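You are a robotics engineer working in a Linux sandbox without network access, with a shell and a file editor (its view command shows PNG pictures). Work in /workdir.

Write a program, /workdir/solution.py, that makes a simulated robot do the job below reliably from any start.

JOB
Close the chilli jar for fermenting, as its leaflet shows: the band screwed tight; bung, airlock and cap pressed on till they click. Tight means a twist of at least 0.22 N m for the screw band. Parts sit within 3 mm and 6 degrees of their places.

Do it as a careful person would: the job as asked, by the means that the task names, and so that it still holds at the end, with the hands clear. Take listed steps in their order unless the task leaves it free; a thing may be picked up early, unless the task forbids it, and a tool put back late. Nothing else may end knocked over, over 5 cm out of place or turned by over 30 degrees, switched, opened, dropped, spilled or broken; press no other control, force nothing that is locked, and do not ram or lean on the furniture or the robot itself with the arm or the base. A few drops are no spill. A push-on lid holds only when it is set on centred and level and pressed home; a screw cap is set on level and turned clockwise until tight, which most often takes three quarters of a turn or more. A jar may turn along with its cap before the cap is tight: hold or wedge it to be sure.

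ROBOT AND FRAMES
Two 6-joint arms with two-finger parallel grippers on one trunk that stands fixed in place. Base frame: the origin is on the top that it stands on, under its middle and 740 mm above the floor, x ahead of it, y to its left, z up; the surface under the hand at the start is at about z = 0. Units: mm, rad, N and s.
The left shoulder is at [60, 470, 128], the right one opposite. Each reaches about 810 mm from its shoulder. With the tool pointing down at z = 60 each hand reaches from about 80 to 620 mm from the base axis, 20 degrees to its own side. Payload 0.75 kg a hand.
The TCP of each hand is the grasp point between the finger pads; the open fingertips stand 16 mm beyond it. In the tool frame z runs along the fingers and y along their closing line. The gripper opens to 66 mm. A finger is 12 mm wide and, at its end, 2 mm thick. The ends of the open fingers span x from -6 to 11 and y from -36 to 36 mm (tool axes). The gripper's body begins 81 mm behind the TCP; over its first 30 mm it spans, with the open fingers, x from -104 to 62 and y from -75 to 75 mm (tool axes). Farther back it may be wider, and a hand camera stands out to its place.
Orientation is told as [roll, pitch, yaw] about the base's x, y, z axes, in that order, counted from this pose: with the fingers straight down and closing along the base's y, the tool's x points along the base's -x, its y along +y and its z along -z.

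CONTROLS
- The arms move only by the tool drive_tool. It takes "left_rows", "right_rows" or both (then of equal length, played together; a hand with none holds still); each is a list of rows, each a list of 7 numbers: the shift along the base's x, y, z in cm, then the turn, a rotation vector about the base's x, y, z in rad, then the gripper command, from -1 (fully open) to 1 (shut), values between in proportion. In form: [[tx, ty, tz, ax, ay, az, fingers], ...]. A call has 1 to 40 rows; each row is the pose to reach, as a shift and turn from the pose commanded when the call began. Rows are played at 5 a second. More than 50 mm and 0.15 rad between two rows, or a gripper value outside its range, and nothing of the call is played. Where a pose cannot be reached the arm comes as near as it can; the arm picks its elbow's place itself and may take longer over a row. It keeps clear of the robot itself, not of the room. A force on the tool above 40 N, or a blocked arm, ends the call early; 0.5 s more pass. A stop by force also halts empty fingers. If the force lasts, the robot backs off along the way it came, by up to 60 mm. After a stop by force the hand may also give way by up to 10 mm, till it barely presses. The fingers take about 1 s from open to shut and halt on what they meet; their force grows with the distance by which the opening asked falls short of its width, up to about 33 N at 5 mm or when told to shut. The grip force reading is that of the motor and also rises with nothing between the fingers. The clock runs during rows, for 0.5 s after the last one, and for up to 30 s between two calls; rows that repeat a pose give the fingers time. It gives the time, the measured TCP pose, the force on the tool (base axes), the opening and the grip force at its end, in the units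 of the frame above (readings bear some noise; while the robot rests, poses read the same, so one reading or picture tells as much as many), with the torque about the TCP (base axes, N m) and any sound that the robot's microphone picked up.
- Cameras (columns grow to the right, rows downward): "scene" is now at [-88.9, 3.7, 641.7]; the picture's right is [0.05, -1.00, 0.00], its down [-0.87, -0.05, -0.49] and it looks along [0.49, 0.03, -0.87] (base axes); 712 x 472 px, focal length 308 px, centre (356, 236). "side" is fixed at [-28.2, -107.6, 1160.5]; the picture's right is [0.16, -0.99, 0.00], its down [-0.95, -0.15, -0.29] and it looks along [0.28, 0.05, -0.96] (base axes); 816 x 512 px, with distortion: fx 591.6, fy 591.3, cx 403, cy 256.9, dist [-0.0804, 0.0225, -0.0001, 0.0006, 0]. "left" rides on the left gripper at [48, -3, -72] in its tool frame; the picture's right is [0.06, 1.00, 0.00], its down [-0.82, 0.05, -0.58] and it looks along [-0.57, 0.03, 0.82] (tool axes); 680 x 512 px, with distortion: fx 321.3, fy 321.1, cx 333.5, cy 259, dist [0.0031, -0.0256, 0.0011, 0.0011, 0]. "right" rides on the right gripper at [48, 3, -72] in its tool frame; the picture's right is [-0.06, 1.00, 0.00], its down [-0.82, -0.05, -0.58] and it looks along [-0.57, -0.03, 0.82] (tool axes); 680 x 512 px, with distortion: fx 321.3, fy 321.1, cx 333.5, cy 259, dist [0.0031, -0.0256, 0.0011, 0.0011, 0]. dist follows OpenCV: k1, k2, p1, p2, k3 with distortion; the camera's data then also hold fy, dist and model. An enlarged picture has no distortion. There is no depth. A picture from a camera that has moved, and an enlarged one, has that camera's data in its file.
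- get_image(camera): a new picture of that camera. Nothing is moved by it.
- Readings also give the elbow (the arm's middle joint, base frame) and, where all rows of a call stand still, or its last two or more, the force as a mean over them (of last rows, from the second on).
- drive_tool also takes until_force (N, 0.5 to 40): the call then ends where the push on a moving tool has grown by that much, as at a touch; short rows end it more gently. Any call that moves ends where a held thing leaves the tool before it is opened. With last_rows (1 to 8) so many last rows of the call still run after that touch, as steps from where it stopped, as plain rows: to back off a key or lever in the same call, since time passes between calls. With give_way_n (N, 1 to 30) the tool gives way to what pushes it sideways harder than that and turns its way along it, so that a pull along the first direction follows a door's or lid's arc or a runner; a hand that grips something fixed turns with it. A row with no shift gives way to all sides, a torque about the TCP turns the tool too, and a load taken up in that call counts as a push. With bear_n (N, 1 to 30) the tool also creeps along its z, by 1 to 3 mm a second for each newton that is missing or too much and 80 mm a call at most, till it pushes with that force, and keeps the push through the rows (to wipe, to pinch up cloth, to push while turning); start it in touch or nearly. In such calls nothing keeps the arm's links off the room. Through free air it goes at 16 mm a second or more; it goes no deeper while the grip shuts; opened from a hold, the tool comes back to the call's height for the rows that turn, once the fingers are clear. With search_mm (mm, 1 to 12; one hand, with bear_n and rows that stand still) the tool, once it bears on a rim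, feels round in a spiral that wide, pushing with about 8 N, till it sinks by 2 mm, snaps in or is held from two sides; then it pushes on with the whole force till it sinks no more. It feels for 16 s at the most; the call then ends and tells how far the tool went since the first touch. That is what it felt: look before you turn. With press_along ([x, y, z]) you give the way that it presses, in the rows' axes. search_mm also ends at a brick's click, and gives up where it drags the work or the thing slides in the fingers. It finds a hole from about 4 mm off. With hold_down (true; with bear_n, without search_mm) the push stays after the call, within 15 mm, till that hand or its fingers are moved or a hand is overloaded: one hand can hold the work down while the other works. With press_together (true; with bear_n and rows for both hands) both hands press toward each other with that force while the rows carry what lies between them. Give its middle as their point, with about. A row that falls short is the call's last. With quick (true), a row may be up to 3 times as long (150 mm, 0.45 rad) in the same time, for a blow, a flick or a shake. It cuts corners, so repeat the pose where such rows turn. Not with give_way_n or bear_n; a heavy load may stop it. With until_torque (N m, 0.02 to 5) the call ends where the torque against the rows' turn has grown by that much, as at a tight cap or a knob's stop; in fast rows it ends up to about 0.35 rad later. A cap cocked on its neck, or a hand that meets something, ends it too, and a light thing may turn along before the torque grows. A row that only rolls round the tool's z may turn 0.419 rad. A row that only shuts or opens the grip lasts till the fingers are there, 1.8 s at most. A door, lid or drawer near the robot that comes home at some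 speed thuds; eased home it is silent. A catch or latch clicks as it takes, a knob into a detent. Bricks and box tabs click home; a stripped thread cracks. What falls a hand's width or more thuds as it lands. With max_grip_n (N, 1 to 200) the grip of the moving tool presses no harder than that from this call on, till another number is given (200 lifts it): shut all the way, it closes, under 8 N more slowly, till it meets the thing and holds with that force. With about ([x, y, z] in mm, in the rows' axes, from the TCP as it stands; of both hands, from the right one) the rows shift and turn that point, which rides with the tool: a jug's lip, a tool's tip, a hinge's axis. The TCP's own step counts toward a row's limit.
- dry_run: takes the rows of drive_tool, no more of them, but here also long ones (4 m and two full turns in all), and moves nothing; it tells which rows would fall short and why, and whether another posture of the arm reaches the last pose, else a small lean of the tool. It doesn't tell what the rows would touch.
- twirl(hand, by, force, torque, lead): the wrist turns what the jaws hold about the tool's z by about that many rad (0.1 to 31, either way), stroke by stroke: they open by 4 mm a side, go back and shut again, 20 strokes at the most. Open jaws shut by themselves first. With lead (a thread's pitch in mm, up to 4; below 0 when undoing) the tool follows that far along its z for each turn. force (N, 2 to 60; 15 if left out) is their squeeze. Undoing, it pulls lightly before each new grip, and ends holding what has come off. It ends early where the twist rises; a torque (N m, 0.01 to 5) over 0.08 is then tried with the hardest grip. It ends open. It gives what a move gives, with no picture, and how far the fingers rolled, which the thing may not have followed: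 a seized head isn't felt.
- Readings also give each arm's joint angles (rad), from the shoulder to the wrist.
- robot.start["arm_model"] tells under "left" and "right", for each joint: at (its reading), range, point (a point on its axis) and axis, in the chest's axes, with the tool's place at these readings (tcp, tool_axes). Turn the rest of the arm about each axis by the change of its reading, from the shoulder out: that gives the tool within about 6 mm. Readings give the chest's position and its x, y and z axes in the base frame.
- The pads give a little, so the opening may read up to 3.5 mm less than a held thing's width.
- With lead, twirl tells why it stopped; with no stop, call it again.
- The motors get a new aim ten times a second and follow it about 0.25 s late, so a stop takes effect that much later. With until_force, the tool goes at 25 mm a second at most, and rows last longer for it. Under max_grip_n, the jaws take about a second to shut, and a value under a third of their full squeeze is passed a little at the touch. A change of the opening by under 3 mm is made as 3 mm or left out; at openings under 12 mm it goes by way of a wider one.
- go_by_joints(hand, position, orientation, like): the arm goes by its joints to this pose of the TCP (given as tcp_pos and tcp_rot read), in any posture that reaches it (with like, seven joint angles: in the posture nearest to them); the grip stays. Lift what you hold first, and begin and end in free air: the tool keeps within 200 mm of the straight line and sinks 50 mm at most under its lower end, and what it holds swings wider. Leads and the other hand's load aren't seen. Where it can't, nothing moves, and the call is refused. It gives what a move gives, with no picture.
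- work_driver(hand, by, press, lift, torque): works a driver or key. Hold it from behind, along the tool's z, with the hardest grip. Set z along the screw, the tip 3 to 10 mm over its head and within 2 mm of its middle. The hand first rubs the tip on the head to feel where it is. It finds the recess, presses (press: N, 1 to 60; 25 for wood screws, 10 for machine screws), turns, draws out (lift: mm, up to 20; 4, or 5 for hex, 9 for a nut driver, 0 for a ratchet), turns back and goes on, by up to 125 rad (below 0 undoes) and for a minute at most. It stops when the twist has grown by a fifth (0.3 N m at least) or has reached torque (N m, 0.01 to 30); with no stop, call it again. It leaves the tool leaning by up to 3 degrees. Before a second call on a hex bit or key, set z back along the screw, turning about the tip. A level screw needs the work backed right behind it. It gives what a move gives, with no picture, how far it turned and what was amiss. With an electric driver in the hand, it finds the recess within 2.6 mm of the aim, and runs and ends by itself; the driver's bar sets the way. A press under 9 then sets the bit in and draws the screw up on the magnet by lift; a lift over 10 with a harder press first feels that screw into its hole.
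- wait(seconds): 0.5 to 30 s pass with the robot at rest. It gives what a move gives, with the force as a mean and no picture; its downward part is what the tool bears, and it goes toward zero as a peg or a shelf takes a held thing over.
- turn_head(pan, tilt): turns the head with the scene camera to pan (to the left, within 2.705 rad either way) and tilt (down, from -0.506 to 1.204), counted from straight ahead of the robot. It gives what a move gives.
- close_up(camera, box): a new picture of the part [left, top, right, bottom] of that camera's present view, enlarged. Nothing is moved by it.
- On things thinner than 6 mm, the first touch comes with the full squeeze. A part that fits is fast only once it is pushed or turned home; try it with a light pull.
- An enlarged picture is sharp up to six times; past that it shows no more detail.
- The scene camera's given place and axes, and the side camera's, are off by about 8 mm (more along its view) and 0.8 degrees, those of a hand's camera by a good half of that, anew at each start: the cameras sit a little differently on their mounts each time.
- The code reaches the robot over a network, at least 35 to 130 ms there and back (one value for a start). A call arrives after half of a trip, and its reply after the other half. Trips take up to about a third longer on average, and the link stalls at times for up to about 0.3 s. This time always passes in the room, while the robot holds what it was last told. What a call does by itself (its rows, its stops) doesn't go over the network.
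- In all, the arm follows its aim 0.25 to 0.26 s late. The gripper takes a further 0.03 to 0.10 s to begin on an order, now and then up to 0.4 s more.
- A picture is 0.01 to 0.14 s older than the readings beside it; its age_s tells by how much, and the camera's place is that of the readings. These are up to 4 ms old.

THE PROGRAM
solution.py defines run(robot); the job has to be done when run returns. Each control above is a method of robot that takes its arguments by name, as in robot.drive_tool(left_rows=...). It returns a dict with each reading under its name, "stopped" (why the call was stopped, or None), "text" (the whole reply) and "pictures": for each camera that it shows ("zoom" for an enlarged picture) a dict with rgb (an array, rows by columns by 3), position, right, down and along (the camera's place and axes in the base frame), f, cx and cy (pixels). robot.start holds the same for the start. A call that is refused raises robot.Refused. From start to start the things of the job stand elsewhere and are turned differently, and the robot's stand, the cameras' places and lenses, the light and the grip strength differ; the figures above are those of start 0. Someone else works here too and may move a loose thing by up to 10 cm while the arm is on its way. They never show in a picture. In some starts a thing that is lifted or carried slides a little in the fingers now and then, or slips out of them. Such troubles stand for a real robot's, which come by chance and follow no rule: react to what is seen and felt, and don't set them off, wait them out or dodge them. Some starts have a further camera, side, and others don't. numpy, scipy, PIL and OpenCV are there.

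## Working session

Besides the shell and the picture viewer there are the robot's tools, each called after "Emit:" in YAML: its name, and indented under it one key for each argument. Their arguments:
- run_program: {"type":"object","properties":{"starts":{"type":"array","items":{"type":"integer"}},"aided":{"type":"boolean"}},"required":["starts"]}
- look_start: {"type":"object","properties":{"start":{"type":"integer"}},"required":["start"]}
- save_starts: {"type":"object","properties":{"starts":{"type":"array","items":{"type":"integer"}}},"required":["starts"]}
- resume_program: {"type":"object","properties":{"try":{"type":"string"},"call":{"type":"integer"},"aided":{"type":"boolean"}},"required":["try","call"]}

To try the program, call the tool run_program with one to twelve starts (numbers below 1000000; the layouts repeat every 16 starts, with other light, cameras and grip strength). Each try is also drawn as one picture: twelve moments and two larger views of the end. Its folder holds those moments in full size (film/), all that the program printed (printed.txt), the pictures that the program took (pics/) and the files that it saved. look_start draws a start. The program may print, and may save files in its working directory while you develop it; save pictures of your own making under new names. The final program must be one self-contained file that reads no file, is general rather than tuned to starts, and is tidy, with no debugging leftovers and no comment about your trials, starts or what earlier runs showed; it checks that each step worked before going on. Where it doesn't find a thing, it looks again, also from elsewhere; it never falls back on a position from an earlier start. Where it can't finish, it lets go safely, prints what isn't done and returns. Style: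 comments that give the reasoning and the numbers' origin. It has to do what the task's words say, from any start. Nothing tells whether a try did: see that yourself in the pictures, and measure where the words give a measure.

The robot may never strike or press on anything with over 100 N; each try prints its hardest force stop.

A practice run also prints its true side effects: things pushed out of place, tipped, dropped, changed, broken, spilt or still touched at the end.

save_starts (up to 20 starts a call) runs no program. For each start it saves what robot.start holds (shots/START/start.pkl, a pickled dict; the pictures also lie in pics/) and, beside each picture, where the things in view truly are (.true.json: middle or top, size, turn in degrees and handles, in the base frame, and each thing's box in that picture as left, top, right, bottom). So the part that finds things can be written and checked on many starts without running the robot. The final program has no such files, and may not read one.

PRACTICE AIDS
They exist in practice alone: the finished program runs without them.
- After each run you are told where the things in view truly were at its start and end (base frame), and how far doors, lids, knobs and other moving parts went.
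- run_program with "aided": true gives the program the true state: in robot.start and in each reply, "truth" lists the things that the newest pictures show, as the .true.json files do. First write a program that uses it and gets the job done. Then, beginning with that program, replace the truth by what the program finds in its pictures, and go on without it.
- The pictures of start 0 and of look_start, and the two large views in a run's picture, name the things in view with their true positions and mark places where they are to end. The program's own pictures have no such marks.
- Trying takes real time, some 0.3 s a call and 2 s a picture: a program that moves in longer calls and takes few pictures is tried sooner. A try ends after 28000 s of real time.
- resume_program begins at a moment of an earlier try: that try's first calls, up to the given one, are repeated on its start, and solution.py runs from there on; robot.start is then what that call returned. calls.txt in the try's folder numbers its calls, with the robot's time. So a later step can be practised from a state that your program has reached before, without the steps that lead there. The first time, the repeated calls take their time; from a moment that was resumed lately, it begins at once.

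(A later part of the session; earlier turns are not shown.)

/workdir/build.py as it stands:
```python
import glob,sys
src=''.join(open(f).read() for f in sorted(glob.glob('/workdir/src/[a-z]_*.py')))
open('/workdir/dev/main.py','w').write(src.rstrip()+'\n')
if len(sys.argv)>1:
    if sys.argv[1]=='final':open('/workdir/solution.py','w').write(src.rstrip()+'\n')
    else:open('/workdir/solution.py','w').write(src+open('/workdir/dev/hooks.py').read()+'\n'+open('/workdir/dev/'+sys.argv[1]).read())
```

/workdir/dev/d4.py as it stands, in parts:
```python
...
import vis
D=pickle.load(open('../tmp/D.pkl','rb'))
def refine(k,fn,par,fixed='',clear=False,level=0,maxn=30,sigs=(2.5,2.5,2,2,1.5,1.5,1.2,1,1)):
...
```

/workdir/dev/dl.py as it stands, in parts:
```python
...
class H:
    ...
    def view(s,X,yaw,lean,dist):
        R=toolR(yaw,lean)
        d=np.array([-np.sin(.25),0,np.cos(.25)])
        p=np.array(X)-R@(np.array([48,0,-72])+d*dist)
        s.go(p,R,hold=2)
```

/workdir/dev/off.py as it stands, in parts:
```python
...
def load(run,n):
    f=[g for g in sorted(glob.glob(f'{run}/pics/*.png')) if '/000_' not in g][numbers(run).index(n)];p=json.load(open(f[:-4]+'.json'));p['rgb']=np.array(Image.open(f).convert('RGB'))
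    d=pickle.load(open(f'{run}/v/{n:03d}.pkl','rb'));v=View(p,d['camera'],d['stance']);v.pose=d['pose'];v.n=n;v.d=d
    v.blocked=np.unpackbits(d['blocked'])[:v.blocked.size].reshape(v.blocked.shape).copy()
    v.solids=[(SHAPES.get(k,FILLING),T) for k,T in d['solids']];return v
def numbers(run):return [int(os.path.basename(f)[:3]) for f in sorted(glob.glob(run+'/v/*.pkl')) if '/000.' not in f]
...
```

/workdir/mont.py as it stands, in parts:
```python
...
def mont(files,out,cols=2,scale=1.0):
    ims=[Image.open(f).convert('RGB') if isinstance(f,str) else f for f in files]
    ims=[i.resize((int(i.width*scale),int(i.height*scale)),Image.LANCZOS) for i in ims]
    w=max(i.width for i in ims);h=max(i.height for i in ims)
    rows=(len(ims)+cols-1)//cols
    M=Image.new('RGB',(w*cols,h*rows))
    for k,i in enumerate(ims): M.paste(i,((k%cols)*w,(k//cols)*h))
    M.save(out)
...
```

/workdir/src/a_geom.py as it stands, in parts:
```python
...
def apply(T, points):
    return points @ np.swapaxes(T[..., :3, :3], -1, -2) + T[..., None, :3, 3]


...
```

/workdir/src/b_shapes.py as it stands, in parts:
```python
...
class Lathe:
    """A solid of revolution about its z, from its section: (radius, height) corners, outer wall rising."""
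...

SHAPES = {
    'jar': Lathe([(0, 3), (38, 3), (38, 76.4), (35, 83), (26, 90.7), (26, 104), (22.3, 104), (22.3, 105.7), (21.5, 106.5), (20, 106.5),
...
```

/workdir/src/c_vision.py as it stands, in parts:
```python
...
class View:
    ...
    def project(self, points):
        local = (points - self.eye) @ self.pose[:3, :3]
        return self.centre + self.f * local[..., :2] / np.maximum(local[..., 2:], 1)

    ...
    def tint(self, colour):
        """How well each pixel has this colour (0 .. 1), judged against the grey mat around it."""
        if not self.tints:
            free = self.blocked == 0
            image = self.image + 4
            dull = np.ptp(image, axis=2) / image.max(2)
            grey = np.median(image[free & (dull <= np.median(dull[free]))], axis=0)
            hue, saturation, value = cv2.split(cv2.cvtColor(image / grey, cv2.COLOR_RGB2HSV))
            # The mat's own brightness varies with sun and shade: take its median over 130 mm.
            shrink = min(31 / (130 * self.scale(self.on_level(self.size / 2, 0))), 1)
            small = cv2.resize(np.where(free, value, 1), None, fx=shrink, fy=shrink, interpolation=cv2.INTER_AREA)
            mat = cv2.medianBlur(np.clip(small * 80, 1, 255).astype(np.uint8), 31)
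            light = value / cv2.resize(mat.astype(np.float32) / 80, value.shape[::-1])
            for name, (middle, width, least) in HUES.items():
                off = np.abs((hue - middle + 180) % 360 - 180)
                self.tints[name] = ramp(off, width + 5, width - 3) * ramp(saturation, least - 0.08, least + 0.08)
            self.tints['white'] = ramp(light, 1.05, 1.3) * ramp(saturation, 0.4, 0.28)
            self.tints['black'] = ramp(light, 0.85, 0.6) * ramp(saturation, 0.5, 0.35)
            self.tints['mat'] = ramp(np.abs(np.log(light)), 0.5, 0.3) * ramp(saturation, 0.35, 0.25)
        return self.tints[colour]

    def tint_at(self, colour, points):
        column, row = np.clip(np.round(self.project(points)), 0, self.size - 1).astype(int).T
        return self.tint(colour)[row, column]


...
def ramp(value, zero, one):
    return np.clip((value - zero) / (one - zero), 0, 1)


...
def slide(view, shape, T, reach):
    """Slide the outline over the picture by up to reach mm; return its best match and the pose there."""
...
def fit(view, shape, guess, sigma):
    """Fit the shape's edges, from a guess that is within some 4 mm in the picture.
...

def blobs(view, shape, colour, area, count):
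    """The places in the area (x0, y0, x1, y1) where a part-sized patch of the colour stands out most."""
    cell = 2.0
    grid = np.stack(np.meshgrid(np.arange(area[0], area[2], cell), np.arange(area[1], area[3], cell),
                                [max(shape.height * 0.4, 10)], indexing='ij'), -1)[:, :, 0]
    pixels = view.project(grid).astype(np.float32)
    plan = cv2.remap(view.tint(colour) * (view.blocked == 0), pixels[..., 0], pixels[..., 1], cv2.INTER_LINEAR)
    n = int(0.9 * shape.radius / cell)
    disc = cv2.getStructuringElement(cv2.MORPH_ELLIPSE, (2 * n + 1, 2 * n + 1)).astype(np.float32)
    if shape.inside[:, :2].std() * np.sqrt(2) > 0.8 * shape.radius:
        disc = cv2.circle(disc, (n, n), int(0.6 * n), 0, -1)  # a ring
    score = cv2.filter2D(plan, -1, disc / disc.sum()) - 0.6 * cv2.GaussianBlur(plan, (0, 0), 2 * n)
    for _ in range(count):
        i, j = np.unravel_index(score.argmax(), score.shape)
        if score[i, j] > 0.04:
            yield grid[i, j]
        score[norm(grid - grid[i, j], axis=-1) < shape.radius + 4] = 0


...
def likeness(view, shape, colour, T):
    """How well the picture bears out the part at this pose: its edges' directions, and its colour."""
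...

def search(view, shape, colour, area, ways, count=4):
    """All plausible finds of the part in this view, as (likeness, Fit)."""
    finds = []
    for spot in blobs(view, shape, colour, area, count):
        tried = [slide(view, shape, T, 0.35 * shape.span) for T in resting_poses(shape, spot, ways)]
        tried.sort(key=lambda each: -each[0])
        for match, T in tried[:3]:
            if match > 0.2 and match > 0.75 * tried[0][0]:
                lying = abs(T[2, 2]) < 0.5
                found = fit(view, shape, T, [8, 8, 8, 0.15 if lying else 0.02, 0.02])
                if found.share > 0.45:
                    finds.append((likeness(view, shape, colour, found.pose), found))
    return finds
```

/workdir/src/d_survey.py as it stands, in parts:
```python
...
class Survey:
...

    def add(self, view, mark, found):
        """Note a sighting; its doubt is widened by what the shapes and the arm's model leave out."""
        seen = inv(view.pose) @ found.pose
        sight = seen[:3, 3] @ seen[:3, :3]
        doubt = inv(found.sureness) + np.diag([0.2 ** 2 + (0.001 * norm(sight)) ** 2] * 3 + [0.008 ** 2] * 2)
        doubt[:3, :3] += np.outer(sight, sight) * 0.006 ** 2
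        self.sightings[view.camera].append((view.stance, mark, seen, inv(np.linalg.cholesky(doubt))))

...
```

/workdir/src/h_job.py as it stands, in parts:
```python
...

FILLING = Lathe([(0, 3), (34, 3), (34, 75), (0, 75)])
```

```bash
cd /workdir; python3 - <<'E'
p='src/b_shapes.py';s=open(p).read()
s=s[:s.index("SHAPES = {")]+'''# The parts' sections, measured in enlarged pictures from several sides. Each stands as it is fitted.
SHAPES = {
    'jar': Lathe([(0, 3), (38, 3), (38, 80), (35.3, 85.4), (26, 91), (26, 104), (22.4, 104), (22.4, 105.7),
                  (21.6, 106.5), (20, 106.5), (20, 91), (0, 91), (0, 80), (33.2, 80), (34.7, 78.5), (34.7, 6),
                  (0, 6)], clear=True),
    'weight': Lathe([(0, 0), (16.5, 0), (18.5, 2), (18.5, 8), (16.5, 10), (7, 10), (7, 20.5), (5.5, 22), (0, 22)]),
    'seal': Lathe([(23.1, 0), (25.5, 0), (26, 0.5), (26, 3.5), (25.5, 4), (23.1, 4), (22.6, 3.5), (22.6, 0.5)]),
    'insert': Lathe([(8, 0), (18.5, 0), (19.5, 1), (19.5, 5), (26, 5), (26, 8), (13, 8), (13, 16.2), (12.2, 17),
                     (8.8, 17), (8, 16.2)]),
    'band': Lathe([(28, 0), (30.2, 0), (30.2, 18.8), (29, 20), (20.25, 20), (20.25, 17), (28, 17)]),
    'bung': Lathe([(4.8, 0), (6.7, 0), (7.7, 1), (7.7, 8), (11.5, 8), (11.5, 17), (10.5, 18), (6, 18), (4.8, 16.8)]),
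    'airlock': Lathe([(0, 0), (3, 0), (4.5, 1.5), (4.5, 16), (15, 16), (16, 17), (16, 65.6), (15.6, 66), (13, 66),
                      (13, 20), (0, 20)]),
    'float': Lathe([(8, 0), (10, 0), (10, 35), (9, 36), (0, 36), (0, 33), (8, 33)]),
    'cap': Lathe([(16.3, 0), (19.5, 0), (19.5, 11.8), (18.3, 13), (0, 13), (0, 10), (16.3, 10)]),
}
FILLING = Lathe([(0, 6), (34, 6), (34, 78), (0, 78)])  # the part of the jar that cannot be seen through


'''
open(p,'w').write(s)
p='src/h_job.py';s=open(p).read()
s=s.replace("FILLING = Lathe([(0, 3), (34, 3), (34, 75), (0, 75)])\n\n\n","")
open(p,'w').write(s)
p='src/d_survey.py';s=open(p).read()
s=s.replace("def add(self, view, mark, found):","def add(self, view, mark, found, radius):").replace("np.outer(sight, sight) * 0.006 ** 2","np.outer(sight, sight) * (0.004 + 0.25 * norm(sight) / view.f / radius) ** 2")
open(p,'w').write(s)
E
python3 build.py; cd dev; cat > d5.py <<'E'
from off import *
ims=[]
for s,k in((35,4),(42,4),(41,3),(39,1)):
    run=f'/workdir/runs/009_start{s}';vs=[v for v in(load(run,n) for n in numbers(run)[:16]) if v.camera=='scene' and v.f>500];v=vs[k]
    im=v.rgb.copy();nm,col=('airlock','white') if s==39 else ('bung','black')
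    for b in blobs(v,SHAPES[nm],col,(-20,-330,520,580),6):cv2.circle(im,tuple(v.project(b).astype(int)),6,(0,255,0),2)
    ims+=[Image.fromarray(im),Image.fromarray((v.tint(col)*255).astype(np.uint8))]
mont(ims,'../tmp/a.png',4,.55)
E
python3 d5.py
```

```text
(no output)
```

View /workdir/tmp/a.png

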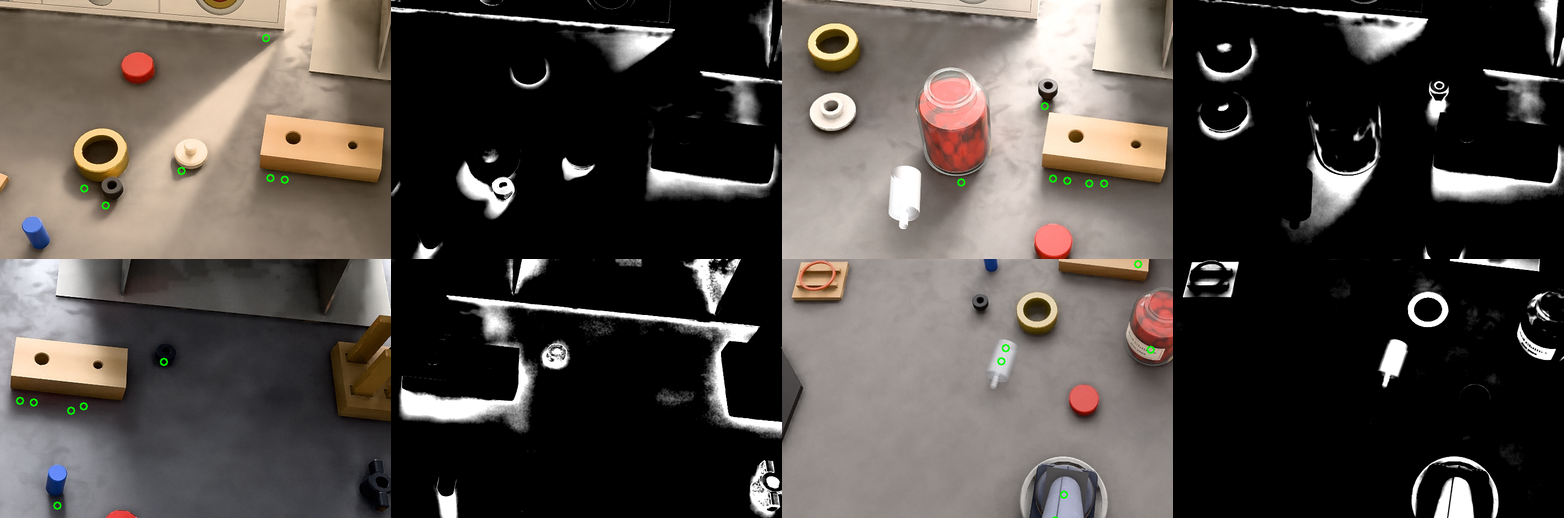

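```bash
cd /workdir; python3 - <<'E'
p='src/c_vision.py';s=open(p).read()
s=s.replace("self.tints['black'] = ramp(light, 0.85, 0.6) * ramp(saturation, 0.5, 0.35)","self.tints['black'] = ramp(light, 0.9, 0.35) * ramp(saturation * light, 0.3, 0.2)")
s=s.replace("ramp(light, 1.05, 1.3) * ramp(saturation, 0.4, 0.28)","ramp(light, 1.03, 1.35) * ramp(saturation, 0.4, 0.28)")
s=s.replace("def search(view, shape, colour, area, ways, count=4):","def search(view, shape, colour, area, ways):")
s=s.replace("blobs(view, shape, colour, area, count):\n        tried","blobs(view, shape, colour, area, 9 if colour == 'black' else 5):  # shadows are black, too\n        tried")
s=s.replace("slide(view, shape, T, 0.35 * shape.span)","slide(view, shape, T, max(0.35 * shape.span, 18))")
s=s.replace("    for _ in range(count):\n        i, j","    score[norm(grid[..., :2] - MAST_FOOT, axis=-1) < 55] = 0\n    for _ in range(count):\n        i, j")
open(p,'w').write(s)
p='src/b_shapes.py';s=open(p).read()
s=s.replace("FILLING =","MAST_FOOT = np.zeros(2)  # the robot's mast rises from the base frame's origin\nFILLING =")
open(p,'w').write(s)
E
python3 build.py; cd dev; python3 d1.py; cat > d6.py <<'E'
from off import *
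COL=dict(jar='red',weight='white',seal='orange',insert='white',band='yellow',bung='black',airlock='white',float='blue',cap='red')
D=pickle.load(open('../tmp/D.pkl','rb'))
for k in D:
    L=[];dz=[]
    for run,n,T,late in D[k][::2 if len(D[k])>10 else 1]:
        v=load(run,n);v.solids=[(s,T) for s,T in v.solids if not(k=='jar' and s is FILLING)];f=fit(v,SHAPES[k],T,[4,4,4,.05,.05]);L.append((likeness(v,SHAPES[k],COL[k],f.pose),f.support,v.tint_at(COL[k],apply(f.pose,SHAPES[k].inside)).mean()))
    print(k,np.percentile(L,[0,15,50],axis=0).T.tolist().__repr__().replace('0.','.') if 0 else np.percentile(L,[0,15,50],axis=0).T.ravel())
E
python3 d6.py
```

```text
33 6 12s jar 0.56/0.13 wei 0.84/0.64 sea 0.87/0.15 ins 0.77/0.29 ban 0.93/0.36 bun 0.66/0.53 air 0.66/0.76(-5, 81) flo 0.92/0.11 cap 0.94/0.39
34 6 12s jar 0.49/0.15 wei 0.89/0.39 sea 0.86/0.17 ins 0.80/0.41 ban 0.92/0.00 bun 0.83/0.68 air 0.57/0.46 flo 0.89/0.00 cap 0.94/0.48
35 6 13s jar 0.53/0.15 wei 0.79/0.42 sea 0.75/0.24 ins 0.73/0.29 ban 0.92/0.06 bun 0.85/0.63 air 0.70/0.53 flo 0.87/0.00 cap 0.94/0.57
36 6 13s jar 0.61/0.39 wei 0.76/0.35 sea 0.50/0.21 ins 0.76/0.36 ban 0.90/0.00 bun 0.81/0.71 air 0.74/0.62 flo 0.90/0.00 cap 0.93/0.37
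37 6 11s jar 0.59/0.20 wei 0.84/0.43 sea 0.85/0.22 ins 0.76/0.40 ban 0.92/0.00 bun 0.80/0.58 air 0.65/0.65(-7, 74) flo 0.90/0.16 cap 0.94/0.35
38 6 12s jar 0.53/0.21 wei 0.73/0.53 sea 0.90/0.17 ins 0.79/0.42 ban 0.93/0.28 bun 0.79/0.68 air 0.52/0.41 flo 0.90/0.13 cap 0.94/0.54
39 6 13s jar 0.58/0.12 wei 0.78/0.41 sea 0.66/0.14 ins 0.74/0.26 ban 0.54/0.00 bun 0.81/0.61 air 0.49/0.47(369, 360) flo 0.88/0.00 cap 0.92/0.44
40 6 12s jar 0.60/0.15 wei 0.77/0.41 sea 0.86/0.13 ins 0.70/0.30 ban 0.76/0.00 bun 0.77/0.70(293, 23) air 0.59/0.48 flo 0.93/0.08 cap 0.94/0.42
41 6 12s jar 0.56/0.18 wei 0.66/0.43 sea 0.87/0.14 ins 0.69/0.29 ban 0.92/0.00 bun 0.47/0.36 air 0.58/0.52(177, 189) flo 0.88/0.24 cap 0.94/0.49
42 6 12s jar 0.43/0.26 wei 0.71/0.48 sea 0.67/0.31 ins 0.80/0.39 ban 0.92/0.00 bun 0.78/0.57 air 0.61/0.52(276, 194) flo 0.90/0.00 cap 0.92/0.53
43 6 14s jar 0.65/0.12 wei 0.82/0.47 sea 0.87/0.36 ins 0.83/0.42 ban 0.92/0.07 bun 0.68/0.56 air 0.56/0.69(494, -77) flo 0.92/0.00 cap 0.93/0.50
44 6 13s jar 0.53/0.29 wei 0.80/0.38 sea 0.85/0.24 ins 0.73/0.31 ban 0.93/0.00 bun 0.80/0.60 air 0.59/0.47 flo 0.86/0.05 cap 0.95/0.36
jar [0.09 0.2  0.49 0.16 0.3  0.42 0.23 0.37 0.6 ]
weight [0.3  0.53 0.68 0.4  0.44 0.56 0.29 0.45 0.87]
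seal [0.15 0.33 0.82 0.28 0.51 0.57 0.15 0.3  0.63]
insert [0.49 0.68 0.74 0.42 0.5  0.57 0.4  0.75 0.88]
band [0.28 0.49 0.85 0.2  0.45 0.62 0.29 0.51 0.76]
bung [0.55 0.63 0.72 0.51 0.56 0.62 0.57 0.6  0.69]
airlock [0.55 0.66 0.75 0.49 0.57 0.67 0.79 0.83 0.97]
float [0.08 0.59 0.78 0.21 0.62 0.68 0.   0.57 0.98]
cap [0.17 0.65 0.85 0.23 0.56 0.64 0.42 0.8  1.  ]
```

```bash
cd /workdir && ls -la . src dev runs && wc -l src/* dev/*.py
```

```text
.:
total 108
drwxr-xr-x  9 agent agent  4096 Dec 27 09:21 .
drwxr-xr-x 22 root  root   4096 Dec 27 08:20 ..
-rw-r--r--  1 agent agent   398 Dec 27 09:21 build.py
drwxr-xr-x  3 agent agent  4096 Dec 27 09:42 dev
-rw-r--r--  1 agent agent   553 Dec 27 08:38 mont.py
drwxr-xr-x  2 agent agent  4096 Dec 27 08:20 pics
drwxr-xr-x 25 agent agent  4096 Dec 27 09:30 runs
drwxr-xr-x 18 agent agent  4096 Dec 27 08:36 shots
-rw-r--r--  1 agent agent 58735 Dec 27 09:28 solution.py
drwxr-xr-x  2 agent agent  4096 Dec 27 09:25 src
drwxr-xr-x  3 agent agent  4096 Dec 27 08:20 start0
drwxr-xr-x  3 agent agent  4096 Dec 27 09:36 tmp

dev:
total 188
drwxr-xr-x 3 agent agent  4096 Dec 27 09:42 .
drwxr-xr-x 9 agent agent  4096 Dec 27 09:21 ..
drwxr-xr-x 2 agent agent  4096 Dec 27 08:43 __pycache__
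-rw-r--r-- 1 agent agent   612 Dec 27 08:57 a1.py
-rw-r--r-- 1 agent agent  1019 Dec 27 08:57 a2.py
-rw-r--r-- 1 agent agent  3525 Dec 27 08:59 a3.py
-rw-r--r-- 1 agent agent   779 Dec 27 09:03 a4.py
-rw-r--r-- 1 agent agent   555 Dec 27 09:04 a5.py
-rw-r--r-- 1 agent agent   570 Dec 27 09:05 a6.py
-rw-r--r-- 1 agent agent  1181 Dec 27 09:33 d1.py
-rw-r--r-- 1 agent agent   501 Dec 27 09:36 d2.py
-rw-r--r-- 1 agent agent  2185 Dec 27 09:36 d3.py
-rw-r--r-- 1 agent agent  3957 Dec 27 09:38 d4.py
-rw-r--r-- 1 agent agent   512 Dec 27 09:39 d5.py
-rw-r--r-- 1 agent agent   659 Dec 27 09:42 d6.py
-rw-r--r-- 1 agent agent  2628 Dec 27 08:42 dl.py
-rw-r--r-- 1 agent agent  3207 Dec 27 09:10 f1.py
-rw-r--r-- 1 agent agent   923 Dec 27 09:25 fake.py
-rw-r--r-- 1 agent agent  1803 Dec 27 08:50 g1.py
-rw-r--r-- 1 agent agent   536 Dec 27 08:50 g2.py
-rw-r--r-- 1 agent agent  2184 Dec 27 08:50 geo.py
-rw-r--r-- 1 agent agent  4658 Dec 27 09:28 hooks.py
-rw-r--r-- 1 agent agent   966 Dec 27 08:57 kin.py
-rw-r--r-- 1 agent agent 59023 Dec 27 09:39 main.py
-rw-r--r-- 1 agent agent   292 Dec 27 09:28 mv.py
-rw-r--r-- 1 agent agent  1380 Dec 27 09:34 off.py
-rw-r--r-- 1 agent agent   536 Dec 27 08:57 shapes.py
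-rw-r--r-- 1 agent agent  2050 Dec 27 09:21 t1.py
-rw-r--r-- 1 agent agent  7422 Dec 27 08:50 vis.py
-rw-r--r-- 1 agent agent  1683 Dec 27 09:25 x1.py
-rw-r--r-- 1 agent agent  1248 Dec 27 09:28 x2.py

runs:
total 100
drwxr-xr-x 25 agent agent 4096 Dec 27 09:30 .
drwxr-xr-x  9 agent agent 4096 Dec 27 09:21 ..
drwxr-xr-x  4 agent agent 4096 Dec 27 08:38 002_start0
drwxr-xr-x  4 agent agent 4096 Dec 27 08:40 003_start0
drwxr-xr-x  4 agent agent 4096 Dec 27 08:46 004_start0
drwxr-xr-x  4 agent agent 4096 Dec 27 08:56 005_start0
drwxr-xr-x  4 agent agent 4096 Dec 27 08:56 005_start16
drwxr-xr-x  4 agent agent 4096 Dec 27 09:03 006_start0
drwxr-xr-x  4 agent agent 4096 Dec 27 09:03 006_start3
drwxr-xr-x  4 agent agent 4096 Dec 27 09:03 006_start4
drwxr-xr-x  4 agent agent 4096 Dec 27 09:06 007_start0
drwxr-xr-x  4 agent agent 4096 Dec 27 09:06 007_start16
drwxr-xr-x  5 agent agent 4096 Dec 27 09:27 008_start0
drwxr-xr-x  5 agent agent 4096 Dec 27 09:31 009_start33
drwxr-xr-x  5 agent agent 4096 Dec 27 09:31 009_start34
drwxr-xr-x  5 agent agent 4096 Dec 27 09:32 009_start35
drwxr-xr-x  5 agent agent 4096 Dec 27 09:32 009_start36
drwxr-xr-x  5 agent agent 4096 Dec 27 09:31 009_start37
drwxr-xr-x  5 agent agent 4096 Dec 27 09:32 009_start38
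drwxr-xr-x  5 agent agent 4096 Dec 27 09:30 009_start39
drwxr-xr-x  5 agent agent 4096 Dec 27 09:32 009_start40
drwxr-xr-x  5 agent agent 4096 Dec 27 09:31 009_start41
drwxr-xr-x  5 agent agent 4096 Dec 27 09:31 009_start42
drwxr-xr-x  5 agent agent 4096 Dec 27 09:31 009_start43
drwxr-xr-x  5 agent agent 4096 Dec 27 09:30 009_start44

src:
total 80
drwxr-xr-x 2 agent agent  4096 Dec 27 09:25 .
drwxr-xr-x 9 agent agent  4096 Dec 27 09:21 ..
-rw-r--r-- 1 agent agent  5074 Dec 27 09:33 a_geom.py
-rw-r--r-- 1 agent agent  6881 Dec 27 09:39 b_shapes.py
-rw-r--r-- 1 agent agent 14202 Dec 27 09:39 c_vision.py
-rw-r--r-- 1 agent agent  6286 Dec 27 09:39 d_survey.py
-rw-r--r-- 1 agent agent  7047 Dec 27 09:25 e_arm.py
-rw-r--r-- 1 agent agent  4183 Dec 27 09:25 f_room.py
-rw-r--r-- 1 agent agent 15352 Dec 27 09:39 h_job.py
   128 src/a_geom.py
   118 src/b_shapes.py
   272 src/c_vision.py
   114 src/d_survey.py
   141 src/e_arm.py
    75 src/f_room.py
   322 src/h_job.py
    10 dev/a1.py
    19 dev/a2.py
    50 dev/a3.py
    15 dev/a4.py
    10 dev/a5.py
    12 dev/a6.py
    16 dev/d1.py
    10 dev/d2.py
    30 dev/d3.py
    38 dev/d4.py
     8 dev/d5.py
     8 dev/d6.py
    49 dev/dl.py
    51 dev/f1.py
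    13 dev/fake.py
    20 dev/g1.py
     7 dev/g2.py
    38 dev/geo.py
    80 dev/hooks.py
    21 dev/kin.py
  1168 dev/main.py
     5 dev/mv.py
    19 dev/off.py
     9 dev/shapes.py
    27 dev/t1.py
   135 dev/vis.py
    30 dev/x1.py
    21 dev/x2.py
  3089 total
```

```bash
cd /workdir && cat src/a_geom.py src/b_shapes.py
```

```text
"""Close the chilli jar for fermenting, in the order of its leaflet.

Lengths are in mm, angles in rad, forces in N. A pose is a 4 x 4 matrix in the base frame.
"""
import itertools
from collections import namedtuple

import cv2
import numpy as np
from numpy.linalg import inv, norm
from scipy.spatial.transform import Rotation

X, Y, Z = np.eye(3)
DOWNWARD = np.diag([-1.0, 1.0, -1.0])  # the tool's axes at roll = pitch = yaw = 0


class Trouble(Exception):
    """A step did not come out as it should."""


# ---------------------------------------------------------------- poses

def unit(v):
    return np.asarray(v, float) / (norm(v, axis=-1, keepdims=True) + 1e-12)


def rot(vector):
    return Rotation.from_rotvec(np.reshape(vector, (-1, 3))).as_matrix().reshape(np.shape(vector) + (3,))


def rotvec(matrix):
    return Rotation.from_matrix(matrix).as_rotvec()


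def pose(axes=np.eye(3), origin=np.zeros(3)):
    T = np.zeros(np.broadcast_shapes(np.shape(axes)[:-2], np.shape(origin)[:-1]) + (4, 4))
    T[..., :3, :3], T[..., :3, 3], T[..., 3, 3] = axes, origin, 1
    return T


def shifted(T, shift):
    return pose(T[..., :3, :3], T[..., :3, 3] + shift)


def turned(T, vector, pivot):
    R = rot(vector)
    return pose(R, pivot - R @ pivot) @ T


def apply(T, points):
    return points @ np.swapaxes(T[..., :3, :3], -1, -2) + T[..., None, :3, 3]


def swing(a, b):
    """The rotation vector of the shortest turn from direction a to direction b."""
    axis = np.cross(a, b)
    return unit(axis) * np.arctan2(norm(axis), a @ b)


def angle(a, b):
    return np.arctan2(norm(np.cross(a, b)), a @ b)


def laid(axis, origin):
    """A pose with its z along this level or sloping axis, and its y level."""
    across = unit(np.cross(Z, axis))
    return pose(np.c_[np.cross(across, axis), across, axis], origin)


def spin(axis, angles):
    return rot(np.multiply.outer(angles, axis))


# ---------------------------------------------------------------- the arm's kinematics

class Chain:
    """Waist, shoulder, elbow and a three-joint wrist, with the sizes that the robot reports."""

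    JOINTS = [0, 1, 3, 4, 5, 6]  # the third of the seven reported joints does not move

    def __init__(self, model, chest):
        points = np.array(model['point']) + chest
        upper, outward = points[3] - points[1], unit((points[5] - points[1]) * [1, 1, 0])
        self.shoulder = points[1]
        self.lengths = norm([upper, points[5] - points[3], model['tcp'] + chest - points[5]], axis=1)
        self.crook = np.arctan2(upper @ outward, upper[2]) - model['at'][1]
        self.limits = np.array(model['range'])[self.JOINTS]

    def links(self, q, flaws=np.zeros(15)):
        """Elbow, wrist and tool pose. flaws: joint zeros (6), sag (4), stand (3), link lengths (2)."""
        q = np.asarray(q, float) + flaws[:6]
        slope, twist, bend = q[..., 1] + q[..., 2], q[..., 3], q[..., 4]
        # A joint sags with its load's lever: the tool's height derived by that joint, in metres.
        a, b, c = self.lengths / 1000
        forearm = b * np.sin(slope) + c * (np.sin(slope) * np.cos(bend) + np.cos(slope) * np.sin(bend) * np.cos(twist))
        q[..., 1:5] += flaws[6:10] * np.stack([
            a * np.sin(q[..., 1] + self.crook) + forearm, forearm,
            -c * np.sin(slope) * np.sin(bend) * np.sin(twist),
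            c * (np.cos(slope) * np.sin(bend) + np.sin(slope) * np.cos(bend) * np.cos(twist))], -1)
        a, b, c = self.lengths + np.r_[flaws[13:15], 0]
        waist = spin(-Z, q[..., 0])
        elbow = self.shoulder + flaws[10:13] + a * (waist @ spin(Y, q[..., 1] + self.crook))[..., 2]
        R = waist @ spin(Y, q[..., 1] + q[..., 2])
        wrist = elbow + b * R[..., 2]
        R = R @ spin(-Z, q[..., 3]) @ spin(Y, q[..., 4]) @ spin(-Z, q[..., 5])
        return elbow, wrist, pose(R, wrist + c * R[..., 2])

    def tool(self, q, flaws=np.zeros(15)):
        return self.links(q, flaws)[2]

    def solve(self, T):
        """Joint angles with the elbow up and the wrist bent down. Out of reach, the arm is stretched."""
        a, b, c = self.lengths
        w = T[..., :3, 3] - c * T[..., :3, 2] - self.shoulder
        waist = -np.arctan2(w[..., 1], w[..., 0])
        bend = np.arccos(np.clip((norm(w, axis=-1) ** 2 - a * a - b * b) / (2 * a * b), -1, 1))
        upper = np.arctan2(norm(w[..., :2], axis=-1), w[..., 2]) - np.arctan2(b * np.sin(bend), a + b * np.cos(bend))
        R = spin(-Y, upper + bend) @ spin(Z, waist) @ T[..., :3, :3]
        return np.stack([waist, upper - self.crook, bend + self.crook, -np.arctan2(R[..., 1, 2], R[..., 0, 2]),
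                         np.arccos(np.clip(R[..., 2, 2], -1, 1)), -np.arctan2(R[..., 2, 1], -R[..., 2, 0])], -1)

    def spare(self, q):
        """How far the joints are from their stops, from the stretched arm and from the straight wrist."""
        low = np.maximum(self.limits[:, 0], [-9, -9, self.crook + 0.2, -1.9, 0.25, -9])
        high = np.minimum(self.limits[:, 1], [9, 9, 9, 1.9, 9, 9])
        return np.minimum(q - low, high - q).min(-1)


# ---------------------------------------------------------------- the shapes

class Lathe:
    """A solid of revolution about its z, from its section: (radius, height) corners, outer wall rising."""

    def __init__(self, section, clear=False):
        self.section, self.clear = np.array(section, float), clear
        self.radius, self.height = self.section.max(0)
        self.middle = Z * self.height / 2
        self.span = np.hypot(2 * self.radius, self.height)
        # The section at 0.1 mm a cell, pared by one cell so that an edge does not hide itself.
        solid = np.zeros((int(self.height * 10) + 22, int(self.radius * 10) + 12), np.uint8)
        cv2.fillPoly(solid, [np.round((self.section + [0, 1]) * 10).astype(np.int32)], 1)
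        self.solid = cv2.erode(solid, np.ones((3, 3), np.uint8))
        self.gap = self.span / 45
        rings = [(r, z, a) for r, z in self.section if r > 0
                 for a in np.linspace(0, 2 * np.pi, max(8, int(2 * np.pi * r / self.gap)), endpoint=False)]
        r, z, a = np.array(rings).T
        self.rings = np.stack([r * np.cos(a), r * np.sin(a), z], 1), np.stack([-np.sin(a), np.cos(a), 0 * a], 1)
        # Points spread through the solid: from any side they show in the part's own colour.
        z, r = np.nonzero(cv2.erode(solid, np.ones((19, 19), np.uint8), borderValue=1))
        rng = np.random.default_rng(0)
        some, a = rng.choice(len(r), 150, p=(r + 1) / (r + 1).sum()), rng.uniform(0, 2 * np.pi, 150)
        self.inside = np.stack([r[some] * np.cos(a), r[some] * np.sin(a), z[some] - 10], 1) / 10

    def hides(self, points, eye):
        """Which of these points lie behind the solid, as seen from the eye (all in its own frame)."""
        hidden = np.zeros(len(points), bool)
        if self.clear:
            return hidden
        way = unit(eye - points)
        nearest = ((self.middle - points) * way).sum(1)
        near = norm(points + np.maximum(nearest, 0)[:, None] * way - self.middle, axis=1) < self.span / 2
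        steps = np.r_[np.arange(0.3, 3, 0.3), np.arange(3, self.span, 0.8)]
        steps = np.maximum(nearest[near] - self.span / 2, 0)[:, None] + steps
        path = points[near, None] + steps[..., None] * way[near, None]
        r = np.clip(np.hypot(path[..., 0], path[..., 1]) * 10 + 0.5, 0, self.solid.shape[1] - 1).astype(int)
        z = np.clip(path[..., 2] * 10 + 10.5, 0, self.solid.shape[0] - 1).astype(int)
        hidden[near] = self.solid[z, r].any(1)
        return hidden

    def edges(self, eye):
        """Points and tangents on the rings at the section's corners and on the walls' silhouettes."""
        points, tangents = [self.rings[0]], [self.rings[1]]
        for (r, z), (dr, dz) in zip(self.section, np.roll(self.section, -1, 0) - self.section):
            if r > 0 and (abs(dz) if self.clear else dz) > 1.5:
                grazing = (r + dr * (eye[2] - z) / dz) / (np.hypot(eye[0], eye[1]) + 1e-9)
                for side in (-1, 1) if abs(grazing) < 1 else ():
                    a = np.arctan2(eye[1], eye[0]) + side * np.arccos(grazing)
                    out = np.array([np.cos(a), np.sin(a), 0])
                    n = max(1, int(np.hypot(dr, dz) / self.gap))
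                    points.append(r * out + z * Z + np.outer((np.arange(n) + 0.5) / n, dr * out + dz * Z))
                    tangents.append(np.tile(unit(dr * out + dz * Z), (n, 1)))
        points, tangents = np.vstack(points), np.vstack(tangents)
        seen = ~self.hides(points, eye)
        return points[seen], tangents[seen]


TIP = np.array([2.6, 0, 16])  # the middle between the fingertips, in the tool frame


def finger_section(width, back):
    """Corners of the +y finger, back mm behind its tip: inner -x, inner +x, outer +x, outer -x.

    The fingers are wedges; their slopes are measured in the hand cameras' pictures.
    """
    flare = min(back, 66)
    inner, outer = width / 2 - 0.1 + 0.098 * flare, width / 2 + 0.5 + 0.31 * flare
    return np.array([[-2.6 - 0.36 * flare, inner, 16 - back], [7.8 + 0.31 * flare, inner, 16 - back],
                     [7.8 + 0.24 * flare, outer, 16 - back], [-2.6 - 0.3 * flare, outer, 16 - back]])


class Fingers:
    """The edges of both fingers that the hand's own camera sees, in the tool frame."""

    middle = TIP

    def __init__(self, width):
        self.width = width

    def edges(self, eye):
        tip, root = finger_section(self.width, 0), finger_section(self.width, 36)
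        points, tangents = [], []
        for a, b, n in ((tip[0], root[0], 60), (tip[1], root[1], 40), (tip[2], root[2], 50), (tip[0], tip[1], 24)):
            for mirror in ([1, 1, 1], [1, -1, 1]):
                points.append((a + np.outer((np.arange(n) + 0.5) / n, b - a)) * mirror)
                tangents.append(np.tile(unit(b - a) * mirror, (n, 1)))
        return np.vstack(points), np.vstack(tangents)

    def cover(self, view, tool):
        """Mark the fingers, and 1 mm around them, as blocked in the view."""
        rim = [[-1, -0.5, 1], [1, -0.5, 1], [1, 1.5, 1], [-1, 1.5, 1]]
        corners = np.vstack([finger_section(self.width, back) + rim for back in (0, 66)])
        for mirror in ([1, 1, 1], [1, -1, 1]):
            pixels = np.clip(view.project(apply(tool, corners * mirror)), -2e4, 2e4)
            cv2.fillConvexPoly(view.blocked, cv2.convexHull(pixels.astype(np.int32)), 1)


# The parts' sections, measured in enlarged pictures from several sides. Each stands as it is fitted.
SHAPES = {
    'jar': Lathe([(0, 3), (38, 3), (38, 80), (35.3, 85.4), (26, 91), (26, 104), (22.4, 104), (22.4, 105.7),
                  (21.6, 106.5), (20, 106.5), (20, 91), (0, 91), (0, 80), (33.2, 80), (34.7, 78.5), (34.7, 6),
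                  (0, 6)], clear=True),
    'weight': Lathe([(0, 0), (16.5, 0), (18.5, 2), (18.5, 8), (16.5, 10), (7, 10), (7, 20.5), (5.5, 22), (0, 22)]),
    'seal': Lathe([(23.1, 0), (25.5, 0), (26, 0.5), (26, 3.5), (25.5, 4), (23.1, 4), (22.6, 3.5), (22.6, 0.5)]),
    'insert': Lathe([(8, 0), (18.5, 0), (19.5, 1), (19.5, 5), (26, 5), (26, 8), (13, 8), (13, 16.2), (12.2, 17),
                     (8.8, 17), (8, 16.2)]),
    'band': Lathe([(28, 0), (30.2, 0), (30.2, 18.8), (29, 20), (20.25, 20), (20.25, 17), (28, 17)]),
    'bung': Lathe([(4.8, 0), (6.7, 0), (7.7, 1), (7.7, 8), (11.5, 8), (11.5, 17), (10.5, 18), (6, 18), (4.8, 16.8)]),
    'airlock': Lathe([(0, 0), (3, 0), (4.5, 1.5), (4.5, 16), (15, 16), (16, 17), (16, 65.6), (15.6, 66), (13, 66),
                      (13, 20), (0, 20)]),
    'float': Lathe([(8, 0), (10, 0), (10, 35), (9, 36), (0, 36), (0, 33), (8, 33)]),
    'cap': Lathe([(16.3, 0), (19.5, 0), (19.5, 11.8), (18.3, 13), (0, 13), (0, 10), (16.3, 10)]),
}
MAST_FOOT = np.zeros(2)  # the robot's mast rises from the base frame's origin
FILLING = Lathe([(0, 6), (34, 6), (34, 78), (0, 78)])  # the part of the jar that cannot be seen through
```

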